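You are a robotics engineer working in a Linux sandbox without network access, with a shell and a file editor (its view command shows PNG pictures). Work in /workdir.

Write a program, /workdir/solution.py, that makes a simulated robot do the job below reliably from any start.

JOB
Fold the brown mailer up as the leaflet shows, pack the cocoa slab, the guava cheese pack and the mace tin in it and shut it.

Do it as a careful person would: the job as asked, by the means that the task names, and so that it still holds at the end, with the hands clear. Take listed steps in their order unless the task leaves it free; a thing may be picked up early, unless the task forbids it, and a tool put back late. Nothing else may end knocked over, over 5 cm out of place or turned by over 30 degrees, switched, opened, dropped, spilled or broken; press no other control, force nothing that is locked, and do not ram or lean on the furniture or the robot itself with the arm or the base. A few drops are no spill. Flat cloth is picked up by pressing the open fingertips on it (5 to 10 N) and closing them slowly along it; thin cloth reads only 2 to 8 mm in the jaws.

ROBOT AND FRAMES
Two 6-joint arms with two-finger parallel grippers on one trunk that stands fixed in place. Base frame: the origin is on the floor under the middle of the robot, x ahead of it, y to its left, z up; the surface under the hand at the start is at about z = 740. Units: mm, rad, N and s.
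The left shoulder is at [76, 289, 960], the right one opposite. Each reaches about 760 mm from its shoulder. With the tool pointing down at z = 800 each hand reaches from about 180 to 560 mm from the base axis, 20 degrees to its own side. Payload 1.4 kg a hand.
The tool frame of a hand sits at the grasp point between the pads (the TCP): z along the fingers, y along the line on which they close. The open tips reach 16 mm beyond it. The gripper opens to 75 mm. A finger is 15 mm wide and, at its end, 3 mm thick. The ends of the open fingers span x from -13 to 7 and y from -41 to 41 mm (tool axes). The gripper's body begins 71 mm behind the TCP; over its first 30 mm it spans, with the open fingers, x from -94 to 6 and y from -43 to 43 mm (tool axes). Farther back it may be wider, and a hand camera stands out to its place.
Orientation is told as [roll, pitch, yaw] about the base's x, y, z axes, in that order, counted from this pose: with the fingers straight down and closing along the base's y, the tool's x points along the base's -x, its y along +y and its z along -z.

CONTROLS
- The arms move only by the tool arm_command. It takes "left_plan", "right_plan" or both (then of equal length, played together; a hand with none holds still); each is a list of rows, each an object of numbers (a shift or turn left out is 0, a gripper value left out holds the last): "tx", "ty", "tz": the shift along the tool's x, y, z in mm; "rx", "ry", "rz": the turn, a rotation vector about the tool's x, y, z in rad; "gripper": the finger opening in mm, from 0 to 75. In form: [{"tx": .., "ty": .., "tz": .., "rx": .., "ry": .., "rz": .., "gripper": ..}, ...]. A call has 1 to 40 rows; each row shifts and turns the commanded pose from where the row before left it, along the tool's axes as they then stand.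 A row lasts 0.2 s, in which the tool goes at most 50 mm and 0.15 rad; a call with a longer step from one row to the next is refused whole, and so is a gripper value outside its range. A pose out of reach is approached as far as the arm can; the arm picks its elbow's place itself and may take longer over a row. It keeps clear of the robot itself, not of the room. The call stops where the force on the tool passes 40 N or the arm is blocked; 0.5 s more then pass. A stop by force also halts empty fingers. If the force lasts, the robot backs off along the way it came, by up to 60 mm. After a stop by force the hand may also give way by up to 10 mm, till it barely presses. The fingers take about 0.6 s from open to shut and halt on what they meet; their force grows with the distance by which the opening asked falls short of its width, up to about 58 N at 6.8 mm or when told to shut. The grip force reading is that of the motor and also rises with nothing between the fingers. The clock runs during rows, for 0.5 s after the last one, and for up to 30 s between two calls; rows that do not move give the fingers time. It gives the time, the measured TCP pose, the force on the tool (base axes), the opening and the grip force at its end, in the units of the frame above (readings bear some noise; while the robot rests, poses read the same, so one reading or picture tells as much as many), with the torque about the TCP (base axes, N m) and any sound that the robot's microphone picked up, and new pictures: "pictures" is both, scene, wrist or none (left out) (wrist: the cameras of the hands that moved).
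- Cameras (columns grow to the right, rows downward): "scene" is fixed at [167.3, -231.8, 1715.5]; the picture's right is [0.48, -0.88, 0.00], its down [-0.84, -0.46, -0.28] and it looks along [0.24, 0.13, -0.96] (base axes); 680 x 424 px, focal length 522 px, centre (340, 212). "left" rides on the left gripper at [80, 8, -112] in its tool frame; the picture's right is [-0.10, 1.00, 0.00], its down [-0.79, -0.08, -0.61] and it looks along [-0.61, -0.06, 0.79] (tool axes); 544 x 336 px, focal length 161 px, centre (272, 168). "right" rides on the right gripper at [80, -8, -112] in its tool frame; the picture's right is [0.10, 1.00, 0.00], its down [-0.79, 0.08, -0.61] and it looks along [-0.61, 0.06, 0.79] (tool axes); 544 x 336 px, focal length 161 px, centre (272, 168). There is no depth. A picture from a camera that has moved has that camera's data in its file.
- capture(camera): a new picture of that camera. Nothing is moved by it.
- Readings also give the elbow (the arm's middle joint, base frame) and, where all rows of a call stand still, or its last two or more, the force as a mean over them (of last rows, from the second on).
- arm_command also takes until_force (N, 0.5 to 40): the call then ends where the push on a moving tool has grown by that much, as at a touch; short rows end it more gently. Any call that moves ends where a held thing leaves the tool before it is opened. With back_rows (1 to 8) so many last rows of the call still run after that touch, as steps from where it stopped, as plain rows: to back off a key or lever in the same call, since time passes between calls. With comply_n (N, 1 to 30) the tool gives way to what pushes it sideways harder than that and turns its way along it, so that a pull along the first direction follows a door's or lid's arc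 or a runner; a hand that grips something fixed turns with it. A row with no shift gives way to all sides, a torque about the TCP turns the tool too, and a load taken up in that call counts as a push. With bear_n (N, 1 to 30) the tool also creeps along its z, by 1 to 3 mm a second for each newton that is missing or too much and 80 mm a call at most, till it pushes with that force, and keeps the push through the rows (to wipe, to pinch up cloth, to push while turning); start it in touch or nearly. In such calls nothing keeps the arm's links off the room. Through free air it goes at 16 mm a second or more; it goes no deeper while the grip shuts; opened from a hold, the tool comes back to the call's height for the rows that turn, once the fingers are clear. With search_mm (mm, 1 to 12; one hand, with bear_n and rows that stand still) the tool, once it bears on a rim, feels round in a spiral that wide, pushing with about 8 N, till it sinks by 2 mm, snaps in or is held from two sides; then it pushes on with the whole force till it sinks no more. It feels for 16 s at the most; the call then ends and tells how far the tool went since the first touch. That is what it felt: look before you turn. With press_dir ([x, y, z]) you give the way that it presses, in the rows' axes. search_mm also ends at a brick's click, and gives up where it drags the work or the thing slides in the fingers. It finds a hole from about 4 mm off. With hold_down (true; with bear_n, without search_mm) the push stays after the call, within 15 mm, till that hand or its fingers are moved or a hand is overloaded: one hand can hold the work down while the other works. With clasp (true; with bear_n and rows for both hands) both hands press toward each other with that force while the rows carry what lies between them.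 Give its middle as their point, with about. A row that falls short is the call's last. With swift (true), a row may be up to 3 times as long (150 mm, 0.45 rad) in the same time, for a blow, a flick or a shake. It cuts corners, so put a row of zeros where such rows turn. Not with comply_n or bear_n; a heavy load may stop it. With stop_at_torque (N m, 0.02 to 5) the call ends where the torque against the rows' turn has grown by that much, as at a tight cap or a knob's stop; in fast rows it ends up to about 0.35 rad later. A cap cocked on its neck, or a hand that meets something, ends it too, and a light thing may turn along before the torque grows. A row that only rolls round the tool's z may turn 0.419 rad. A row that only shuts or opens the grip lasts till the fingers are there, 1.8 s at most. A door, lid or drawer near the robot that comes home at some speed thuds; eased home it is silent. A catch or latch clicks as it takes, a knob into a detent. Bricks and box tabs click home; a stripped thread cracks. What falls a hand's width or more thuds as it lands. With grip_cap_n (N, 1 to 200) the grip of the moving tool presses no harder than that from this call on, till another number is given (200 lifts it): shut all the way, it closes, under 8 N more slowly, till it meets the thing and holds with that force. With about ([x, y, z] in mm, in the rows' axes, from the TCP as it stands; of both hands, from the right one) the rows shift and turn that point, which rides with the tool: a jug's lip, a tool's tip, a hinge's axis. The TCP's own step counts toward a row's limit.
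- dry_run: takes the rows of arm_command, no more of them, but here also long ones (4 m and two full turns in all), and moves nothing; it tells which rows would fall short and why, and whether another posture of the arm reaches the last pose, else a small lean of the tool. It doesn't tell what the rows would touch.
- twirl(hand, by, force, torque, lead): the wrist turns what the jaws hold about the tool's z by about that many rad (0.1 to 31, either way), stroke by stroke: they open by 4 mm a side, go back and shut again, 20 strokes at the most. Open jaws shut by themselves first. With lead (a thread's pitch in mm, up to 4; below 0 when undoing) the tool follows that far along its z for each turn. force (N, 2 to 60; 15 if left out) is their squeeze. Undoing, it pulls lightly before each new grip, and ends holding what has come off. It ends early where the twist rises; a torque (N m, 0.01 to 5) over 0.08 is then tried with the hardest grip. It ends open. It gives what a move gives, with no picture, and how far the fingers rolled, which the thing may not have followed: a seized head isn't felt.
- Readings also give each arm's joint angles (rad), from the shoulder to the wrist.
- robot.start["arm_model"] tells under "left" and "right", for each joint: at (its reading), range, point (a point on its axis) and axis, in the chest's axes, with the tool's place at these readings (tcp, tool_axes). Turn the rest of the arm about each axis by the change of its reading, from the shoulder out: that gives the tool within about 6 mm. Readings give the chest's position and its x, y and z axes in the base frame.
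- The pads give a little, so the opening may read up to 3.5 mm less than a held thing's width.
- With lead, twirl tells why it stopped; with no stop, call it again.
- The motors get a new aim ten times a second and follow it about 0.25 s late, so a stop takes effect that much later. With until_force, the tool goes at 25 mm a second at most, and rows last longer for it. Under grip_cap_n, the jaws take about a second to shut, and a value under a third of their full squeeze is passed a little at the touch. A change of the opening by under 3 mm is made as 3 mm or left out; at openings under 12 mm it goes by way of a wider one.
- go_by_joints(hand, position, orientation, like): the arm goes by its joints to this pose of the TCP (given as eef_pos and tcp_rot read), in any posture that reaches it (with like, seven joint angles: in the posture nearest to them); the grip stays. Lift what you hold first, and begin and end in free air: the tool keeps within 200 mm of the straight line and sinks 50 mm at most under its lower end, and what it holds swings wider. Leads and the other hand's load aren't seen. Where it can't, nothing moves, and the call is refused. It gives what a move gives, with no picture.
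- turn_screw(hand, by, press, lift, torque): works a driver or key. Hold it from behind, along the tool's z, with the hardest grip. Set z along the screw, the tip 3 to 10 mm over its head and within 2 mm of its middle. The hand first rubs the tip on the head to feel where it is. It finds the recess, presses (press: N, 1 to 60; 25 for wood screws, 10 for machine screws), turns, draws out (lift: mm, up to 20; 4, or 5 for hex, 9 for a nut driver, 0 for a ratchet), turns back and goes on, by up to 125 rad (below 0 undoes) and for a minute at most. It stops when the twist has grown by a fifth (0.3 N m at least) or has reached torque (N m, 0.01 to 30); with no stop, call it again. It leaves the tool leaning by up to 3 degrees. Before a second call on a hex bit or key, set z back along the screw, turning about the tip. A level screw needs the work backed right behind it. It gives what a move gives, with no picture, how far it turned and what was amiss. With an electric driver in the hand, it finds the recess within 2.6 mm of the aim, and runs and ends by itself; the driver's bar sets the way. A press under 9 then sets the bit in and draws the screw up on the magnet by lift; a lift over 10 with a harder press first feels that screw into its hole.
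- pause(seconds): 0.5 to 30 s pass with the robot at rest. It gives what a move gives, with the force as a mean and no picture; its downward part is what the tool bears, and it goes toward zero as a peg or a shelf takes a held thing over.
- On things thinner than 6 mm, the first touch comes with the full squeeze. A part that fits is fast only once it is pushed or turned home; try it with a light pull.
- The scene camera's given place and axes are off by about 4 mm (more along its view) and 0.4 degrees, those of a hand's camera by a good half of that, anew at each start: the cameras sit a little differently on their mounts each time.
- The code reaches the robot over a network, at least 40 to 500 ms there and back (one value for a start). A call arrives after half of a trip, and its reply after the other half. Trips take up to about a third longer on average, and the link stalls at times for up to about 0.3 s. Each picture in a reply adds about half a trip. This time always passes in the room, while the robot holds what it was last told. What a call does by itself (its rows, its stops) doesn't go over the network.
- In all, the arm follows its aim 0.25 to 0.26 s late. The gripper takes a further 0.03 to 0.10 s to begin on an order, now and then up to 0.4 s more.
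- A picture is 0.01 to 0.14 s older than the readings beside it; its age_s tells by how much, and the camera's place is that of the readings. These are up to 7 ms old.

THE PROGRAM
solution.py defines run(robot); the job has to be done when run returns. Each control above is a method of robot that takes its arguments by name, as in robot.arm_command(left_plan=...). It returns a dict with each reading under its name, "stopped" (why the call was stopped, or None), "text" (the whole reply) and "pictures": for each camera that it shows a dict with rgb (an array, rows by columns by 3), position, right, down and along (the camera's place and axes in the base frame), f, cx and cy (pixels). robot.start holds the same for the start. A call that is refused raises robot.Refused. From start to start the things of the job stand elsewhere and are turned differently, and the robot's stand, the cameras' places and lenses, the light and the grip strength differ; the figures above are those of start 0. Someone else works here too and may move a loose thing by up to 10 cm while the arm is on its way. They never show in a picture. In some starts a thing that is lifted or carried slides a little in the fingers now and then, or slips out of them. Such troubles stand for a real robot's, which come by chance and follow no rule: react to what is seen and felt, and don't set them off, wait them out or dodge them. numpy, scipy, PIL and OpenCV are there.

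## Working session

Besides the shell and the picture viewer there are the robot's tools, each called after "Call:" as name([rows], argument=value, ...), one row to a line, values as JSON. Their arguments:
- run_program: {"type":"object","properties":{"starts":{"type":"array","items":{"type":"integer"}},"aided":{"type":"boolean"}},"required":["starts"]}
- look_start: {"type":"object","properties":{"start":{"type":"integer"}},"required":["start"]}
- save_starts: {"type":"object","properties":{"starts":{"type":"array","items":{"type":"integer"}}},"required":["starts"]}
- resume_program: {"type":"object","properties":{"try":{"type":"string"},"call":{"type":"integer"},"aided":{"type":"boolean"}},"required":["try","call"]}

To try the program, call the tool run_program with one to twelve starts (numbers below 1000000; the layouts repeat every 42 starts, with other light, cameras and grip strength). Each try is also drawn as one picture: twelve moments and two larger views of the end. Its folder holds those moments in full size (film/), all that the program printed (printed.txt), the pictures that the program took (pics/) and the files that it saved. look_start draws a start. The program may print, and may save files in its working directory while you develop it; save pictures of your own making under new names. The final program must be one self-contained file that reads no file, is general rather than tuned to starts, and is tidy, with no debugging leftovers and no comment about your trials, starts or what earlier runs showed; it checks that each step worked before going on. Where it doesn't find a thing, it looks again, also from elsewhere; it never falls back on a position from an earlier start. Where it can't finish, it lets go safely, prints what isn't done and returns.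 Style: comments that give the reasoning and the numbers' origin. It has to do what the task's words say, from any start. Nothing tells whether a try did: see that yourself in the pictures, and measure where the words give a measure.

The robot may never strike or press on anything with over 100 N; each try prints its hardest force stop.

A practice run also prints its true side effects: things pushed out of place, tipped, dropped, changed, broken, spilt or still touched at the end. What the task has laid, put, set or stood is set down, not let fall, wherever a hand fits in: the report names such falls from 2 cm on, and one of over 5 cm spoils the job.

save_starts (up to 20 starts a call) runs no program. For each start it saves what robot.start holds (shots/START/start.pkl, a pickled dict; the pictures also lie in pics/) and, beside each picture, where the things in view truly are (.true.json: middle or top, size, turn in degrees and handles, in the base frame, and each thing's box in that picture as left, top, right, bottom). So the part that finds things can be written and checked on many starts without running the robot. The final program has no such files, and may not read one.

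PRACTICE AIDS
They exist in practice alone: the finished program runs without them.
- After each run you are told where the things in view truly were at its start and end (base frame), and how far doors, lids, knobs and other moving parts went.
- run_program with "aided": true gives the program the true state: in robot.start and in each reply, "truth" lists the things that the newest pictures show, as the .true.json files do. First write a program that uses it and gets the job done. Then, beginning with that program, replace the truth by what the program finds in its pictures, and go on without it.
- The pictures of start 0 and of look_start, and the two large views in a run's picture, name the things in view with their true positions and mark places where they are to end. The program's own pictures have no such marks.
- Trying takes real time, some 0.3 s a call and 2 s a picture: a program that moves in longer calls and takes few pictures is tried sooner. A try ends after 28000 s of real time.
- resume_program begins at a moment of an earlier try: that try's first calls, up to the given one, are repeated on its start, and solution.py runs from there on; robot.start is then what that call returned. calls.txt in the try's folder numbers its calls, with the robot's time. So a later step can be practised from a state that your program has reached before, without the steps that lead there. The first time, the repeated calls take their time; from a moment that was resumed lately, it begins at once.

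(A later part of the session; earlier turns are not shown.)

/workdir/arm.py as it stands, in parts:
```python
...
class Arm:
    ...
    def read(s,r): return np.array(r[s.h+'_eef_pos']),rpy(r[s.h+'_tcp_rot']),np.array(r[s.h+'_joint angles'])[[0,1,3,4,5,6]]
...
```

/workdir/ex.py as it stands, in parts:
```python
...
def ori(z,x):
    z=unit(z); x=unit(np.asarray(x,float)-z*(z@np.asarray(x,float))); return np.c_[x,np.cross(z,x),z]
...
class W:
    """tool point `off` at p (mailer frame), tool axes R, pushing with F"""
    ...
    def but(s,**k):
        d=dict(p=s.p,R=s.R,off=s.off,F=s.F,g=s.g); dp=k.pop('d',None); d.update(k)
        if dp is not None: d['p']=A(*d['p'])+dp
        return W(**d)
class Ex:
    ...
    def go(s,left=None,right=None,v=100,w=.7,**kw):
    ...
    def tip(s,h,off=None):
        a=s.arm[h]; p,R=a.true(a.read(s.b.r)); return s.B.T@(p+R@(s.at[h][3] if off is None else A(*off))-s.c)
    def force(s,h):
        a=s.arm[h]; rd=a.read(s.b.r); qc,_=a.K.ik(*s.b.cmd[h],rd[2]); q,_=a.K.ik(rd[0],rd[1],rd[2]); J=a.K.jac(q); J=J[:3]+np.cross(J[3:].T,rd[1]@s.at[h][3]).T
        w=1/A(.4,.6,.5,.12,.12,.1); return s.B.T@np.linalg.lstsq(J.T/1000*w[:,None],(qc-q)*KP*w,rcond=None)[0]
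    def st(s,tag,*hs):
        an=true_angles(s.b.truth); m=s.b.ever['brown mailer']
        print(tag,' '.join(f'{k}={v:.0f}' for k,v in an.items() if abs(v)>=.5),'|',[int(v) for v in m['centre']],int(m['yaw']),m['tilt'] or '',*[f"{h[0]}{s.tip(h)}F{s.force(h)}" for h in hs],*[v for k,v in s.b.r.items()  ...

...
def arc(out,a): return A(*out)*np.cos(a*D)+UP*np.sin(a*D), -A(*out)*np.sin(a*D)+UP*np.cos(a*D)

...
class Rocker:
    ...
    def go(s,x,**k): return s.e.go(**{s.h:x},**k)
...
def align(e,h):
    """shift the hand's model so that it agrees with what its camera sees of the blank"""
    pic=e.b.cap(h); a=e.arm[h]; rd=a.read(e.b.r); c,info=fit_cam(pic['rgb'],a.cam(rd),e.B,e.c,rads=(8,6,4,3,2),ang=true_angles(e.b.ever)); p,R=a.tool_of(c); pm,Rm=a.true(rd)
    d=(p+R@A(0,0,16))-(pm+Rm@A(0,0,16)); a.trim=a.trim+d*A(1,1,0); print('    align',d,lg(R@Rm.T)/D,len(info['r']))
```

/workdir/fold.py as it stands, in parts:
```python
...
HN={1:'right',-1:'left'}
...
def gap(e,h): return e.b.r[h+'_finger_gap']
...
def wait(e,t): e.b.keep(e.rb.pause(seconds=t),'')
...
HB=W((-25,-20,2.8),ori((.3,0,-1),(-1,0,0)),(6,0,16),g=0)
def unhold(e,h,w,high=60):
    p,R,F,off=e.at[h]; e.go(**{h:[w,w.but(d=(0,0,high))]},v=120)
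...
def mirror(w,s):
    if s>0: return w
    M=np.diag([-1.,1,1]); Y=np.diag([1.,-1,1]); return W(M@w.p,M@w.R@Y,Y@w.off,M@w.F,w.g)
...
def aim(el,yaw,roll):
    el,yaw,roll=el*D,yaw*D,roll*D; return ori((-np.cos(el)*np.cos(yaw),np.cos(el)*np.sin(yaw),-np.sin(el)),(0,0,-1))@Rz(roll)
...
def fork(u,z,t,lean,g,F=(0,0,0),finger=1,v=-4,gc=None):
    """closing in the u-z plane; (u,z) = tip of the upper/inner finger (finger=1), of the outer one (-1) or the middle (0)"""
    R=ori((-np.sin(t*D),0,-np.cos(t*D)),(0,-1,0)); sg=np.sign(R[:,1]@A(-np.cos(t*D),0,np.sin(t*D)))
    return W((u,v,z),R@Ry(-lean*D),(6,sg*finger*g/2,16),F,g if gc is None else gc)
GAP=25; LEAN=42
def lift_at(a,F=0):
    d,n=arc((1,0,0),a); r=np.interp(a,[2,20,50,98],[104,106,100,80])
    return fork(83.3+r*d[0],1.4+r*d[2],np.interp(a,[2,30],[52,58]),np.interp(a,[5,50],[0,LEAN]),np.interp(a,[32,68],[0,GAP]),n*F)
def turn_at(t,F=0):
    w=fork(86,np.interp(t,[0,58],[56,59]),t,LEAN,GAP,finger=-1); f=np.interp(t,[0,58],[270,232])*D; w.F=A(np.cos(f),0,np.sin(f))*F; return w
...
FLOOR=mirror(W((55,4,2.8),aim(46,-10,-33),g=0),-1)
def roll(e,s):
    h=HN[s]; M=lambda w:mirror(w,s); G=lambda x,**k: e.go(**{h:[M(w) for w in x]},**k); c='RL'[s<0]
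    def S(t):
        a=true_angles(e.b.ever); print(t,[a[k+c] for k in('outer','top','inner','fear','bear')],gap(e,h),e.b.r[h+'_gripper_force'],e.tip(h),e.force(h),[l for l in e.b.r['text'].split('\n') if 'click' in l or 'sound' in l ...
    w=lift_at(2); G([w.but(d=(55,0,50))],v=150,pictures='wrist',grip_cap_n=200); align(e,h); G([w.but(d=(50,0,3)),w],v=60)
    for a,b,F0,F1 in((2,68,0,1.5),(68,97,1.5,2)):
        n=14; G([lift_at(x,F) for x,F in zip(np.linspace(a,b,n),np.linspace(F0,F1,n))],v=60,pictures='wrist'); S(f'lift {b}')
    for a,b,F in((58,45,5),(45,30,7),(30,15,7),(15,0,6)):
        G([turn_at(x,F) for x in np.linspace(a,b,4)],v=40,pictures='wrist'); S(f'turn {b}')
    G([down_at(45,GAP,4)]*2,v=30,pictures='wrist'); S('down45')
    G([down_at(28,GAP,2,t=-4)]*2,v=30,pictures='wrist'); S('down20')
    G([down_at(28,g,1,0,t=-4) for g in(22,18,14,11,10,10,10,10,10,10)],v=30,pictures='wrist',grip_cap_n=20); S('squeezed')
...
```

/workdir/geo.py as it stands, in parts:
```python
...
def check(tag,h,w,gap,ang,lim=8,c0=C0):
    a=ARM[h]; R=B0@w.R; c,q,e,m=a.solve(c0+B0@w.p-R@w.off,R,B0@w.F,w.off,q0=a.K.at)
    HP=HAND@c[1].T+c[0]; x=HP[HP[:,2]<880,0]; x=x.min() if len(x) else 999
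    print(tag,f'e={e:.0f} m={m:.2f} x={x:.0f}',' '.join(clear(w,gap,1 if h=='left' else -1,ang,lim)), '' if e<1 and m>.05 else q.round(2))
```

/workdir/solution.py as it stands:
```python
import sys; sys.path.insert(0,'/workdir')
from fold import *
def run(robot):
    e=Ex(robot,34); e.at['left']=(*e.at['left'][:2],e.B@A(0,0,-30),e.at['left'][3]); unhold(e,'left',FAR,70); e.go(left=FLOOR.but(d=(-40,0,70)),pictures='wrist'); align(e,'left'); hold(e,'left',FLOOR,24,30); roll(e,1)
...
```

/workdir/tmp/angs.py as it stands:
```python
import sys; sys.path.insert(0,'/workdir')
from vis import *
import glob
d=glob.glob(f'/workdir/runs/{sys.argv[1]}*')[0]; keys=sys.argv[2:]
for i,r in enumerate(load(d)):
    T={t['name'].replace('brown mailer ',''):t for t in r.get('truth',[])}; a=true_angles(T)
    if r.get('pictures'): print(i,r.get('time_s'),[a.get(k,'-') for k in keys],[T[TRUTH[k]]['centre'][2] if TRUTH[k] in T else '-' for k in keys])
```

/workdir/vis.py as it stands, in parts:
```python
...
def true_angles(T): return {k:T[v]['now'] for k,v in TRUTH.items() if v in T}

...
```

```bash
cd /workdir && python3 tmp/angs.py 048 back front wingR outerR topR innerR | tail -11; python3 - <<'E'
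import cv2,glob,numpy as np
fs=sorted(glob.glob('/workdir/runs/048_start34/pics/*right.png'))[-9:-1]
ims=[cv2.resize(cv2.imread(f)[50:220,190:400],None,fx=2.2,fy=2.2,interpolation=cv2.INTER_CUBIC) for f in fs]
im=np.vstack([np.hstack(ims[:4]),np.hstack(ims[4:])]); cv2.imwrite('/workdir/tmp/m.png',(255*(im/255.)**.7).astype('u1'))
E
```

```text
7 None [89.0, 91.2, '-', '-', -0.5, 23.6] [774.0, 774.0, '-', '-', 742.0, 754.0]
9 335.4 [79.9, 91.2, 41.1, 52.9, 7.5, 38.2] [774.0, 774.0, 857.0, 768.0, 796.0, 831.0]
10 338.9 [72.7, '-', 119.1, 90.4, 3.3, 26.3] [773.0, '-', 857.0, 774.0, 810.0, 841.0]
11 340.7 [70.0, '-', 62.8, 90.4, 10.8, 44.5] [772.0, '-', 856.0, 774.0, 810.0, 831.0]
12 342.2 [70.0, '-', 62.7, 90.5, 15.2, 58.6] [772.0, '-', 856.0, 774.0, 810.0, 822.0]
13 343.7 [70.0, '-', 62.7, 90.7, 15.8, 76.0] [772.0, '-', 856.0, 774.0, 810.0, 812.0]
14 345.2 [70.0, '-', 62.7, 90.5, 15.8, 93.1] [772.0, '-', 856.0, 774.0, 810.0, 802.0]
15 346.5 [70.0, '-', 62.7, 90.5, 15.5, 94.3] [772.0, '-', 856.0, 774.0, 810.0, 802.0]
16 348.6 [70.1, 91.0, '-', 90.5, 21.4, 130.1] [772.0, 774.0, '-', 774.0, 810.0, 785.0]
17 351.6 [70.2, 91.0, '-', 90.5, 43.4, 124.5] [772.0, 774.0, '-', 774.0, 809.0, 780.0]
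18 353.2 [70.1, 91.0, '-', 89.0, 31.7, 113.5] [772.0, 774.0, '-', 774.0, 810.0, 787.0]
```

View /workdir/tmp/m.png

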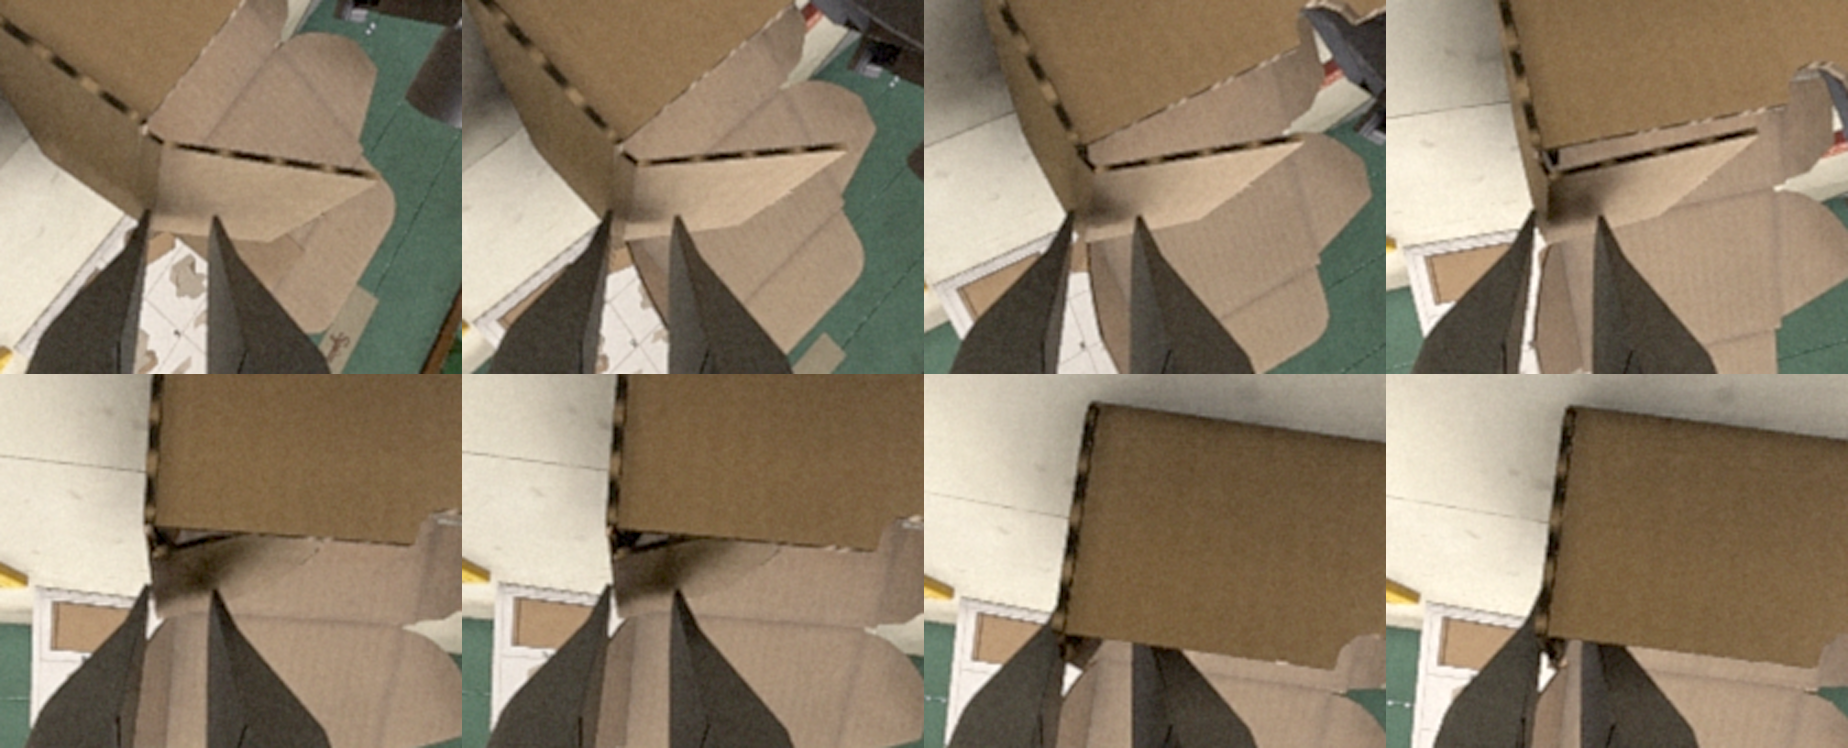

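```bash
cd /workdir; cat >> fold.py <<'E'
def lid_pinch(th,lam,u=58,r=55,g=60,el=22):
    d,n=arc((0,1,0),th); d2,n2=arc((0,1,0),th+lam)
    return W(A(u,51.5,1.4)+65*d+r*d2,ori(A(-np.cos(el*D),0,0)-d2*np.sin(el*D),-d2),(0,0,16),g=g)
def flatten(e,th):
    w=lid_pinch(th+3,0); e.go(right=[w.but(d=(110,0,30)),w],v=100,grip_cap_n=200)
    e.go(right=[lid_pinch(th+3,0,g=0)]*6,grip_cap_n=25,pictures='wrist'); e.st('pinched','right')
    e.go(right=[lid_pinch(93,-8,g=0)]*2,v=40,pictures='wrist'); e.st('upright','right'); wait(e,3)
    w=lid_pinch(90,-7,g=40); e.go(right=[lid_pinch(92,-8,g=40)]*3+[w,w.but(d=(110,0,30))],v=100,pictures='both'); e.st('rest')
E
python3 - <<'E'
s=open('fold.py').read()
s=s.replace("GAP=25;","GAP=28;").replace("np.interp(t,[0,58],[56,59])","np.interp(t,[0,58],[50,53])").replace("[104,106,100,80]","[104,106,100,78]")
open('fold.py','w').write(s)
E
cat > tmp/c14.py <<'E'
import sys; sys.path.insert(0,'/workdir')
from opt import *
from fold import *
base={'front':91,'back':68,'innerR':24,'innerL':24,'fearR':91,'fearL':-26,'bearL':-14,'wingR':18,'bearR':94}
check('a','right',lid_pinch(71,0).but(d=(110,0,30)),60,base);check('a','right',lid_pinch(71,0),60,base); check('b','right',lid_pinch(92,-8),30,{**base,'back':92,'lid':-8,'wingR':0})
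E
python3 tmp/c14.py; sed -n 110,114p runs/047_start34/calls.txt; sed -i 's/ unhold(e/ flatten(e,68); unhold(e/' solution.py
```

```text
a e=0 m=0.07 x=427  
a e=0 m=0.33 x=415 wingR/body:3 
b e=0 m=0.39 x=377 wingR/body:2 
110 297.0 s arm_command
111 298.7 s arm_command
112 301.3 s pause
113 302.9 s arm_command
114 308.4 s arm_command
```

Call:
resume_program(try="047_start34", call=113, aided=true)

```text
start 34: the program ran to its end; ended at 357 s after 23 calls; force stops 0; side effects: spice mailer is still touched; spice mailer right side is still touched; spice mailer right inner is still touched; picture: runs/049_start34/film.png
truly, at the start (base frame, mm): brown mailer middle [341.0, 49.0, 741.0], turned -81.0 degrees; cocoa slab middle [543.0, 255.0, 748.0], turned -61.0 degrees; brown mailer inside top [345.0, 50.0, 743.0], turned -81.0 degrees; guava cheese pack middle [552.0, 411.0, 748.0], turned -31.0 degrees; mace tin middle [595.0, -233.0, 748.0], turned -163.0 degrees; brown mailer right wall top middle [365.0, -101.0, 741.0], turned to -0.0 degrees (shut 90.0, open 0.0); brown mailer right outer wall middle [359.0, -65.0, 741.0], turned to -0.0 degrees (shut 90.0, open 0.0); brown mailer right front ear middle [276.0, -65.0, 741.0], turned to -0.0 degrees (shut 90.0, open 0.0); brown mailer right inner wall middle [370.0, -135.0, 741.0], turned to -0.0 degrees (shut 90.0, open 0.0); brown mailer right back ear middle [439.0, -39.0, 741.0], turned to 0.0 degrees (shut 90.0, open 0.0); brown mailer front wall middle [259.0, 36.0, 741.0], turned to 0.0 degrees (shut 90.0, open 0.0); brown mailer left inner wall middle [313.0, 234.0, 741.0], turned to -0.0 degrees (shut 90.0, open 0.0); brown mailer left wall top middle [318.0,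 199.0, 741.0], turned to -0.0 degrees (shut 90.0, open 0.0); brown mailer left outer wall middle [324.0, 164.0, 741.0], turned to -0.0 degrees (shut 90.0, open 0.0); brown mailer back wall middle [425.0, 62.0, 741.0], turned to -0.0 degrees (shut 90.0, open 0.0); brown mailer left front ear middle [244.0, 138.0, 741.0], turned to -0.0 degrees (shut 90.0, open 0.0)
truly, at the end (base frame, mm): brown mailer middle [369.0, 11.0, 741.0], turned -85.0 degrees; cocoa slab middle [543.0, 255.0, 748.0], turned -61.0 degrees; brown mailer inside top [373.0, 11.0, 743.0], turned -85.0 degrees; guava cheese pack middle [552.0, 411.0, 748.0], turned -31.0 degrees; mace tin middle [595.0, -233.0, 748.0], turned -163.0 degrees; brown mailer right inner wall middle [374.0, -53.0, 787.0], turned to 114.4 degrees (shut 90.0, open 0.0); brown mailer right outer wall middle [376.0, -74.0, 774.0], turned to 88.0 degrees (shut 90.0, open 0.0); brown mailer right front ear middle [347.0, -71.0, 772.0], turned to 90.1 degrees (shut 90.0, open 0.0); brown mailer right wall top middle [376.0, -73.0, 810.0], turned to 31.8 degrees (shut 90.0, open 0.0); brown mailer right back ear middle [408.0, -67.0, 775.0], turned to 89.1 degrees (shut 90.0, open 0.0); brown mailer left outer wall middle [359.0, 126.0, 742.0], turned to 0.1 degrees (shut 90.0, open 0.0); brown mailer left back ear middle [420.0, 117.0, 772.0], turned to -14.3 degrees (shut 90.0, open 0.0); brown mailer left front ear middle [299.0, 105.0, 773.0], turned to -26.1 degrees (shut 90.0, open 0.0); brown mailer front wall middle [318.0, 6.0, 774.0], turned to 91.0 degrees (shut 90.0, open 0.0); brown mailer back wall middle [424.0, 15.0, 774.0], turned to 83.3 degrees (shut 90.0, open 0.0); brown mailer left wall top middle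 [356.0, 162.0, 742.0], turned to 0.5 degrees (shut 90.0, open 0.0)
truly, parts that move: brown mailer right wall top turns from 90 (shut) to 0 (open) degrees: -0 at the start, -0.5 to 38 on the way, 31.8 at the end; brown mailer right outer wall turns from 90 (shut) to 0 (open) degrees: -0 at the start, -0 to 91 on the way, 88 at the end; brown mailer right front ear turns from 90 (shut) to 0 (open) degrees: -0 at the start, -0 to 111.2 on the way, 90.1 at the end; brown mailer right inner wall turns from 90 (shut) to 0 (open) degrees: -0 at the start, -0 to 136 on the way, 114.4 at the end; brown mailer right back ear turns from 90 (shut) to 0 (open) degrees: 0 at the start, 0 to 96.4 on the way, 89.1 at the end; brown mailer front wall turns from 90 (shut) to 0 (open) degrees: 0 at the start, 0 to 92.7 on the way, 91 at the end; brown mailer left inner wall turns from 90 (shut) to 0 (open) degrees: -0 at the start, -0 to 24.6 on the way, 24.6 at the end; brown mailer left wall top turns from 90 (shut) to 0 (open) degrees: -0 at the start, -0 to 0.5 on the way, 0.5 at the end
pinched back=72 lid=-1 bearR=94 wingR=4 fearL=-26 bearL=-14 topL=0 innerL=25 | [366, 11, 742] -87  r[ 58.4  91.3 113.9]F[-0.3  0.1 -0.1]
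upright back=87 bearR=94 wingR=4 fearL=-26 bearL=-14 topL=0 innerL=25 | [366, 11, 742] -87  r[ 58.3  59.1 120. ]F[ 0.6 -1.3  0.3]
rest front=91 back=87 bearR=94 innerR=24 wingR=12 fearL=-26 bearL=-14 topL=0 innerL=25 | [366, 11, 741] -87 
    align [1.9 2.6 3.9] [-0.4 -0.3 -0.1] 153
    align [0.4 1.7 3. ] [ 0.5  0.7 -0.1] 98
lift 68 [56.4, 7.8, 39.9, 90.7, 94.1] 27.5 0.0 [115.6  -0.7  91.3] [ 0.2 -1.2  0.6] [] 
lift 97 [90.3, 5.0, 33.9, 90.7, 94.0] 27.5 0.4 [68.7 -2.4 89. ] [-1.  -0.  -1.4] [] 
turn 45 [90.8, 10.7, 42.8, 104.9, 94.5] 27.2 0.0 [82.  -1.9 63.2] [ -7.7   5.7 -11.5] [] 
turn 30 [91.0, 14.3, 56.7, 111.2, 96.4] 27.5 0.0 [80.8 -2.2 62.6] [ -9.1   9.2 -18.3] [] 
turn 15 [91.0, 14.5, 75.6, 111.0, 96.2] 27.7 0.4 [80.7 -2.3 62.5] [ -5.6   8.5 -18.3] [] 
turn 0 [90.7, 14.5, 93.0, 102.5, 94.3] 27.8 1.3 [82.7 -0.1 62.6] [ -1.9   5.2 -14.4] [] 
down45 [90.6, 14.2, 94.5, 100.6, 94.1] 27.8 1.0 [83.3  0.6 62.8] [ -2.9   8.4 -17.2] [] 
down20 [90.4, 15.2, 136.0, 90.8, 89.9] 28.0 1.4 [85.8  4.7 34.8] [-0.6 -0.7 -3.9] [] 
squeezed [90.4, 38.0, 129.0, 90.5, 90.0] 16.3 13.4 [80.9  3.8 33.8] [ 0.4 -0.8 -1.8] [] 
open front=91 back=83 fearR=90 bearR=89 outerR=88 topR=32 innerR=114 fearL=-26 bearL=-14 topL=0 | [369, 11, 741] -85  r[85.7  0.7 31.6]F[-0.1 -1.2  0.2]
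```

```bash
cd /workdir && python3 tmp/angs.py 049 back lid wingR outerR | sed -n 3,11p; python3 - <<'E'
s=open('fold.py').read()
i=s.index('GAP=28'); j=s.index('def down_at')
s=s[:i]+'''GAP=24; LEAN=42
def lift_at(a,F=0):
    d,n=arc((1,0,0),a); r=np.interp(a,[2,20,50,97],[104,106,92,80])
    return fork(83.3+r*d[0],1.4+r*d[2],np.interp(a,[2,30,97],[52,55,45]),np.interp(a,[5,50],[0,LEAN]),np.interp(a,[32,68],[0,36]),n*F)
def turn_at(b,F=0):
    """inner tip on a circle about the top hinge, b degrees from the outward horizontal"""
    r=np.interp(b,[125,215],[19,24]); f=(b+95)*D; g=np.interp(b,[165,215],[36,GAP]); u=83.3+r*np.cos(b*D)
    return fork(u,66.4+r*np.sin(b*D),np.interp(b,[160,215],[45,0]),LEAN,g,A(np.cos(f),0,np.sin(f))*F)
'''+s[j:]
s=s.replace("((58,45,5),(45,30,7),(30,15,7),(15,0,6))","((125,150,3.5),(150,175,4.5),(175,195,4.5),(195,215,4.5))").replace("down_at(45,GAP,4)","down_at(42,GAP,3)")
s=s.replace("for k in('outer','top','inner','fear','bear')],gap","for k in('outer','top','inner','fear','bear','wing')],a['back'],gap")
open('fold.py','w').write(s)
E
sed -n 114,121p runs/049_start34/calls.txt; sed -i 's/ flatten(e,68);//' solution.py
```

```text
3 313.1 [86.8, -0.3, 4.2, '-'] [774.0, 857.0, 857.0, '-']
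5 319.4 [86.7, '-', 11.9, '-'] [774.0, '-', 856.0, '-']
7 327.0 [86.7, -0.3, 11.9, '-'] [774.0, 856.0, 856.0, '-']
8 None [86.7, -0.3, 11.9, '-'] [774.0, 856.0, 856.0, '-']
11 334.2 [86.7, -0.3, '-', '-'] [774.0, 856.0, '-', '-']
12 None [86.7, -0.3, '-', '-'] [774.0, 856.0, '-', '-']
14 340.3 [83.2, '-', 15.4, 56.4] [774.0, '-', 856.0, 769.0]
15 343.8 [83.2, '-', 15.4, 90.3] [774.0, '-', 856.0, 774.0]
16 345.4 [83.2, '-', 15.4, 90.8] [774.0, '-', 856.0, 774.0]
114 306.6 s arm_command
115 311.2 s arm_command
116 313.1 s arm_command
117 316.8 s pause
118 319.4 s arm_command
119 322.7 s arm_command
120 327.0 s arm_command
121 327.1 s capture
```

Call:
resume_program(try="049_start34", call=118, aided=true)

```text
start 34: the program ran to its end; ended at 358 s after 18 calls; force stops 0; side effects: spice mailer is still touched; spice mailer right side is still touched; spice mailer right inner is still touched; picture: runs/050_start34/film.png
truly, at the start (base frame, mm): brown mailer middle [341.0, 49.0, 741.0], turned -81.0 degrees; cocoa slab middle [543.0, 255.0, 748.0], turned -61.0 degrees; brown mailer inside top [345.0, 50.0, 743.0], turned -81.0 degrees; guava cheese pack middle [552.0, 411.0, 748.0], turned -31.0 degrees; mace tin middle [595.0, -233.0, 748.0], turned -163.0 degrees; brown mailer right wall top middle [365.0, -101.0, 741.0], turned to -0.0 degrees (shut 90.0, open 0.0); brown mailer right outer wall middle [359.0, -65.0, 741.0], turned to -0.0 degrees (shut 90.0, open 0.0); brown mailer right front ear middle [276.0, -65.0, 741.0], turned to -0.0 degrees (shut 90.0, open 0.0); brown mailer right inner wall middle [370.0, -135.0, 741.0], turned to -0.0 degrees (shut 90.0, open 0.0); brown mailer right back ear middle [439.0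, -39.0, 741.0], turned to 0.0 degrees (shut 90.0, open 0.0); brown mailer front wall middle [259.0, 36.0, 741.0], turned to 0.0 degrees (shut 90.0, open 0.0); brown mailer left inner wall middle [313.0, 234.0, 741.0], turned to -0.0 degrees (shut 90.0, open 0.0); brown mailer left wall top middle [318.0, 199.0, 741.0], turned to -0.0 degrees (shut 90.0, open 0.0); brown mailer left outer wall middle [324.0, 164.0, 741.0], turned to -0.0 degrees (shut 90.0, open 0.0); brown mailer back wall middle [425.0, 62.0, 741.0], turned to -0.0 degrees (shut 90.0, open 0.0); brown mailer left front ear middle [244.0, 138.0, 741.0], turned to -0.0 degrees (shut 90.0, open 0.0)
truly, at the end (base frame, mm): brown mailer middle [366.0, 11.0, 741.0], turned -87.0 degrees; cocoa slab middle [543.0, 255.0, 748.0], turned -61.0 degrees; brown mailer inside top [370.0, 11.0, 743.0], turned -87.0 degrees; guava cheese pack middle [552.0, 411.0, 748.0], turned -31.0 degrees; mace tin middle [595.0, -233.0, 748.0], turned -163.0 degrees; brown mailer right inner wall middle [370.0, -52.0, 786.0], turned to 110.6 degrees (shut 90.0, open 0.0); brown mailer right outer wall middle [371.0, -73.0, 774.0], turned to 88.6 degrees (shut 90.0, open 0.0); brown mailer right wall top middle [371.0, -72.0, 809.0], turned to 36.2 degrees (shut 90.0, open 0.0); brown mailer right front ear middle [343.0, -71.0, 772.0], turned to 90.1 degrees (shut 90.0, open 0.0); brown mailer right back ear middle [404.0, -68.0, 776.0], turned to 89.2 degrees (shut 90.0, open 0.0); brown mailer left outer wall middle [359.0, 126.0, 741.0], turned to 0.0 degrees (shut 90.0, open 0.0); brown mailer left back ear middle [421.0, 116.0, 771.0], turned to -14.3 degrees (shut 90.0, open 0.0); brown mailer left front ear middle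 [299.0, 107.0, 773.0], turned to -26.1 degrees (shut 90.0, open 0.0); brown mailer front wall middle [315.0, 8.0, 774.0], turned to 91.2 degrees (shut 90.0, open 0.0); brown mailer back wall middle [422.0, 14.0, 774.0], turned to 81.6 degrees (shut 90.0, open 0.0); brown mailer left wall top middle [357.0, 162.0, 742.0], turned to 0.5 degrees (shut 90.0, open 0.0)
truly, parts that move: brown mailer right wall top turns from 90 (shut) to 0 (open) degrees: -0 at the start, -0.5 to 51.9 on the way, 36.2 at the end; brown mailer right outer wall turns from 90 (shut) to 0 (open) degrees: -0 at the start, -0 to 90.5 on the way, 88.6 at the end; brown mailer right front ear turns from 90 (shut) to 0 (open) degrees: -0 at the start, -0 to 90.7 on the way, 90.1 at the end; brown mailer right inner wall turns from 90 (shut) to 0 (open) degrees: -0 at the start, -0 to 135.8 on the way, 110.6 at the end; brown mailer right back ear turns from 90 (shut) to 0 (open) degrees: 0 at the start, 0 to 94.1 on the way, 89.2 at the end; brown mailer front wall turns from 90 (shut) to 0 (open) degrees: 0 at the start, 0 to 92.7 on the way, 91.2 at the end; brown mailer left inner wall turns from 90 (shut) to 0 (open) degrees: -0 at the start, -0 to 24.6 on the way, 24.6 at the end; brown mailer left wall top turns from 90 (shut) to 0 (open) degrees: -0 at the start, -0 to 0.5 on the way, 0.5 at the end
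    align [2.  2.8 3.9] [-0.3 -0.2 -0.1] 153
    align [0.  1.4 2.5] [ 0.6 -0.  -0.2] 82
lift 68 [59.4, 7.7, 39.4, 90.7, 94.1, 16.5] 81.0 35.5 0.0 [113.7  -1.   86.4] [-0.  -0.9  0.9] [] 
lift 97 [90.3, 6.6, 37.0, 90.7, 94.1, 16.5] 81.0 35.5 0.6 [66.8 -2.  89.2] [-0.4 -0.2 -0.7] [] 
turn 150 [90.4, 13.9, 52.2, 90.7, 94.1, 16.5] 81.0 35.7 0.8 [62.8 -2.9 80. ] [-1.   0.3 -3.4] [] 
turn 175 [89.5, 14.1, 94.3, 90.7, 94.1, 16.5] 81.0 33.0 1.1 [63.  -3.6 66.5] [ 0.3 -0.5 -3.9] [] 
turn 195 [86.8, 12.8, 119.1, 90.7, 88.7, 16.5] 81.1 30.1 0.9 [66.5 -4.1 56.7] [ 1.6 -1.3 -2.6] [] 
turn 215 [89.7, 12.3, 132.3, 90.7, 89.4, 16.5] 81.3 24.5 1.8 [68.4 -3.  51.7] [ 2.4 -0.9 -2.7] [] 
down45 [90.3, 10.5, 135.8, 90.7, 89.9, 16.5] 81.4 24.3 0.2 [84.2 -3.  41.8] [ 0.1 -0.6 -1.9] [] 
down20 [90.4, 27.9, 129.8, 90.7, 89.9, 16.5] 81.4 24.2 1.7 [85.7 -1.1 31.6] [-0.1  0.2 -3.4] [] 
squeezed [90.5, 51.9, 124.3, 90.2, 90.0, 16.5] 81.6 11.0 14.5 [85.5  0.2 29.6] [ 0.4 -1.6  0.4] [] 
open front=91 back=82 fearR=90 bearR=89 outerR=89 topR=36 innerR=111 fearL=-26 bearL=-14 topL=0 | [366, 11, 741] -87  r[85.2 -1.1 30.9]F[-0.1 -0.3 -0.4]
```

```bash
cd /workdir
python3 - <<'E'
s=open('fold.py').read()
i=s.index('GAP=24'); j=s.index('def tap')
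s=s[:i]+'''GAP=19; LEAN=42
def vec(a): return A(np.cos(a*D),0,np.sin(a*D))
def lift_at(a,F=0):
    r=np.interp(a,[2,20,50,94],[104,106,84,78]); p=A(83.3,0,1.4)+r*vec(a)
    return fork(p[0],p[2],np.interp(a,[2,30,94],[52,55,45]),np.interp(a,[5,50],[0,LEAN]),np.interp(a,[32,68],[0,32]),vec(a+np.interp(a,[20,94],[110,128]))*F)
def turn_at(b,F=0):
    """inner tip on a circle about the top hinge, b degrees from the outward horizontal"""
    p=A(83.3,0,66.4)+np.interp(b,[113,220],[14,19])*vec(b)
    return fork(p[0],p[2],np.interp(b,[170,220],[45,0]),LEAN,np.interp(b,[160,220],[32,GAP]),vec(b+np.interp(b,[113,220],[112,85]))*F)
def down_at(z,g,F=0,gc=None,t=0): return fork(85.5+(66-z)*np.tan(-t*D),z,t,LEAN,g,(0,0,-F),finger=-1,gc=gc)
FLOOR=mirror(W((55,4,2.8),aim(46,-10,-33),g=0),-1)
def roll(e,s):
    h=HN[s]; M=lambda w:mirror(w,s); bias=np.zeros(3); G=lambda x,**k: e.go(**{h:[M(w.but(d=bias)) for w in x]},**k); c='RL'[s<0]
    def S(t):
        a=true_angles(e.b.ever); print(t,[a[k+c] for k in('outer','top','inner','fear','bear','wing')],a['back'],gap(e,h),e.b.r[h+'_gripper_force'],e.tip(h),e.force(h),[l for l in e.b.r['text'].split('\\n') if 'click' in l or 'sound' in l],e.b.r['stopped'] or '')
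    def fix(w,d): bias[:]+=d*(d@(w.p-e.tip(h)*A(s,1,1)))
    w=lift_at(2); G([w.but(d=(55,0,50))],v=150,pictures='wrist',grip_cap_n=200); align(e,h); G([w.but(d=(50,0,3)),w],v=60)
    for a,b,F0,F1 in((2,68,0,1.5),(68,94,1.5,2)):
        n=14; G([lift_at(x,F) for x,F in zip(np.linspace(a,b,n),np.linspace(F0,F1,n))],v=60,pictures='wrist'); S(f'lift {b}'); fix(lift_at(b),vec(b+30))
    G([turn_at(113,2.5)],pictures='wrist'); S('set'); fix(turn_at(113),vec(135))
    for a,b,F in((113,135,6),(135,160,7),(160,180,7),(180,200,6),(200,220,5)):
        G([turn_at(x,F) for x in np.linspace(a,b,4)],v=40,pictures='wrist'); S(f'turn {b}'); bias*=.5
    bias*=0
    G([down_at(42,GAP,3)]*2,v=30,pictures='wrist'); S('down42')
    G([down_at(28,GAP,2,t=-4)]*2,v=30,pictures='wrist'); S('down28')
    G([down_at(28,g,1,0,t=-4) for g in(17,14,11,10,10,10,10,10,10)],v=30,pictures='wrist',grip_cap_n=20); S('squeezed')
'''+s[j:]
i=s.index('def lid_pinch')
s=s[:i]+'''def lid_pinch(th,wing,a=8,r=58,g=60,el=25):
    d,n=arc((0,1,0),th); o=A(np.cos(wing*D),0,0)+n*np.sin(wing*D)
    return W(A(72,51.5,1.4)+(65+r)*d+o*a,ori(-o*np.cos(el*D)-d*np.sin(el*D),-d),(0,0,16),g=g)
def flatten(e,th):
    w=lid_pinch(th,10); e.go(right=[w.but(d=(90,-10,30)),w],v=100,grip_cap_n=200)
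    e.go(right=[lid_pinch(th,10,g=0)]*6,grip_cap_n=15,pictures='wrist'); e.st('pinched','right')
    e.go(right=[lid_pinch(88,10,g=0),lid_pinch(90,-35,g=0)],v=40,pictures='wrist'); e.st('twisted','right'); wait(e,5)
    e.go(right=[lid_pinch(95,-5,g=0)]*2,v=40,pictures='wrist'); e.st('upright','right')
    w=lid_pinch(91,-5,g=40); e.go(right=[lid_pinch(93,-5,g=40)]*3+[w,w.but(d=(90,5,30))],v=100,pictures='both'); e.st('rest')
'''
open('fold.py','w').write(s)
E
cat > tmp/c14.py <<'E'
import sys; sys.path.insert(0,'/workdir')
from opt import *
from fold import *
base={'front':91,'back':68,'innerR':24,'innerL':24,'fearR':91,'fearL':-26,'bearL':-14,'wingR':18,'bearR':94}
check('a','right',lid_pinch(68,10).but(d=(90,-10,30)),60,base);check('a','right',lid_pinch(68,10),60,base); check('b','right',lid_pinch(90,-35),30,{**base,'back':90,'wingR':-35})
E
python3 tmp/c14.py; sed -i 's/ unhold(e/ flatten(e,68); unhold(e/' solution.py; cat solution.py
```

```text
a e=0 m=0.43 x=400  
a e=0 m=0.46 x=410  
b e=69 m=-0.00 x=439  [ 0.2  1.1  0.8  1.5  0.6 -2.1]
import sys; sys.path.insert(0,'/workdir')
from fold import *
def run(robot):
    e=Ex(robot,34); e.at['left']=(*e.at['left'][:2],e.B@A(0,0,-30),e.at['left'][3]); flatten(e,68); unhold(e,'left',FAR,70); e.go(left=FLOOR.but(d=(-40,0,70)),pictures='wrist'); align(e,'left'); hold(e,'left',FLOOR,24,30); roll(e,1)
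    e.go(right=[down_at(28,g,0) for g in(15,25,35,35,35)],v=30,pictures='wrist'); e.st('open','right')
```

Call:
resume_program(try="047_start34", call=113, aided=true)

```text
start 34: the program crashed; ended at 312 s after 2 calls; force stops 0; side effects: spice mailer right dust is still touched; spice mailer left side is still touched; picture: runs/051_start34/film.png
truly, at the start (base frame, mm): brown mailer middle [341.0, 49.0, 741.0], turned -81.0 degrees; cocoa slab middle [543.0, 255.0, 748.0], turned -61.0 degrees; brown mailer inside top [345.0, 50.0, 743.0], turned -81.0 degrees; guava cheese pack middle [552.0, 411.0, 748.0], turned -31.0 degrees; mace tin middle [595.0, -233.0, 748.0], turned -163.0 degrees; brown mailer right wall top middle [365.0, -101.0, 741.0], turned to -0.0 degrees (shut 90.0, open 0.0); brown mailer right outer wall middle [359.0, -65.0, 741.0], turned to -0.0 degrees (shut 90.0, open 0.0); brown mailer right front ear middle [276.0, -65.0, 741.0], turned to -0.0 degrees (shut 90.0, open 0.0); brown mailer right inner wall middle [370.0, -135.0, 741.0], turned to -0.0 degrees (shut 90.0, open 0.0); brown mailer right back ear middle [439.0, -39.0, 741.0], turned to 0.0 degrees (shut 90.0, open 0.0); brown mailer front wall middle [259.0, 36.0, 741.0], turned to 0.0 degrees (shut 90.0, open 0.0); brown mailer left inner wall middle [313.0, 234.0, 741.0], turned to -0.0 degrees (shut 90.0, open 0.0); brown mailer left wall top middle [318.0, 199.0, 741.0], turned to -0.0 degrees (shut 90.0, open 0.0); brown mailer left outer wall middle [324.0, 164.0, 741.0], turned to -0.0 degrees (shut 90.0, open 0.0); brown mailer back wall middle [425.0, 62.0, 741.0], turned to -0.0 degrees (shut 90.0, open 0.0); brown mailer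 left front ear middle [244.0, 138.0, 741.0], turned to -0.0 degrees (shut 90.0, open 0.0)
truly, at the end (base frame, mm): brown mailer middle [366.0, 11.0, 742.0], turned -87.0 degrees; cocoa slab middle [543.0, 255.0, 748.0], turned -61.0 degrees; brown mailer inside top [370.0, 11.0, 743.0], turned -87.0 degrees; guava cheese pack middle [552.0, 411.0, 748.0], turned -31.0 degrees; mace tin middle [595.0, -233.0, 748.0], turned -163.0 degrees; brown mailer right lid wing middle [462.0, -79.0, 849.0], turned to 10.7 degrees (shut 90.0, open 0.0); brown mailer left wall top middle [357.0, 163.0, 741.0], turned to 0.5 degrees (shut 90.0, open 0.0); brown mailer left outer wall middle [359.0, 127.0, 741.0], turned to -0.0 degrees (shut 90.0, open 0.0); brown mailer left inner wall middle [355.0, 195.0, 755.0], turned to 24.6 degrees (shut 90.0, open 0.0); brown mailer left front ear middle [299.0, 108.0, 773.0], turned to -26.1 degrees (shut 90.0, open 0.0); brown mailer left back ear middle [428.0, 117.0, 768.0], turned to -14.3 degrees (shut 90.0, open 0.0); brown mailer lid middle [461.0, 17.0, 848.0], turned to 0.5 degrees (shut 90.0, open 0.0); brown mailer right back ear middle [413.0, -64.0, 779.0], turned to 94.1 degrees (shut 90.0, open 0.0); brown mailer tuck flap middle [490.0, 19.0, 921.0], turned to 0.1 degrees (shut 90.0, open 0.0); brown mailer back wall middle [430.0, 15.0, 772.0], turned to 67.6 degrees (shut 90.0, open 0.0); brown mailer left lid wing middle [455.0, 113.0, 848.0], turned to 0.0 degrees (shut 90.0, open 0.0)
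truly, parts that move: brown mailer right wall top turns from 90 (shut) to 0 (open) degrees: -0 at the start, -0.5 to -0 on the way, -0.5 at the end; brown mailer right outer wall turns from 90 (shut) to 0 (open) degrees: -0 at the start, -0 to -0 on the way, 0 at the end; brown mailer right front ear turns from 90 (shut) to 0 (open) degrees: -0 at the start, -0 to 90.7 on the way, 90.7 at the end; brown mailer right inner wall turns from 90 (shut) to 0 (open) degrees: -0 at the start, -0 to 23.6 on the way, 23.6 at the end; brown mailer right back ear turns from 90 (shut) to 0 (open) degrees: 0 at the start, 0 to 94.1 on the way, 94.1 at the end; brown mailer front wall turns from 90 (shut) to 0 (open) degrees: 0 at the start, 0 to 92.7 on the way, 91.2 at the end; brown mailer left inner wall turns from 90 (shut) to 0 (open) degrees: -0 at the start, -0 to 24.6 on the way, 24.6 at the end; brown mailer left wall top turns from 90 (shut) to 0 (open) degrees: -0 at the start, -0 to 0.5 on the way, 0.5 at the end
pinched back=68 lid=0 bearR=94 wingR=11 fearL=-26 bearL=-14 topL=0 innerL=25 | [366, 11, 742] -87  r[ 80.3  97.8 114.9]F[-0.  -0.3  0. ]
Traceback (most recent call last):
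  File "solution.py", line 4, in run
    e=Ex(robot,34); e.at['left']=(*e.at['left'][:2],e.B@A(0,0,-30),e.at['left'][3]); flatten(e,68); unhold(e,'left',FAR,70); e.go(left=FLOOR.but(d=(-40,0,70)),pictures='wrist'); align(e,'left'); hold(e,'left',FLOOR,24,30); roll(e,1)
                                                                                     ~~~~~~~^^^^^^
  File "/workdir/fold.py", line 130, in flatten
    e.go(right=[lid_pinch(88,10,g=0),lid_pinch(90,-35,g=0)],v=40,pictures='wrist'); e.st('twisted','right'); wait(e,5)
    ~~~~^^^^^^^^^^^^^^^^^^^^^^^^^^^^^^^^^^^^^^^^^^^^^^^^^^^^^^^^^^^^^^^^^^^^^^^^^^
  File "/workdir/ex.py", line 53, in go
    if e>2 or m<-.02: raise RuntimeError(f'UNREACH {h} {t.p} {e:.1f} {q.round(2)} {m:.2f}')
                      ^^^^^^^^^^^^^^^^^^^^^^^^^^^^^^^^^^^^^^^^^^^^^^^^^^^^^^^^^^^^^^^^^^^^^
RuntimeError: UNREACH right [ 78.6  56.1 124.4] 12.1 [ 0.3  0.9  1.1  1.5  0.5 -2.1] -0.04
```

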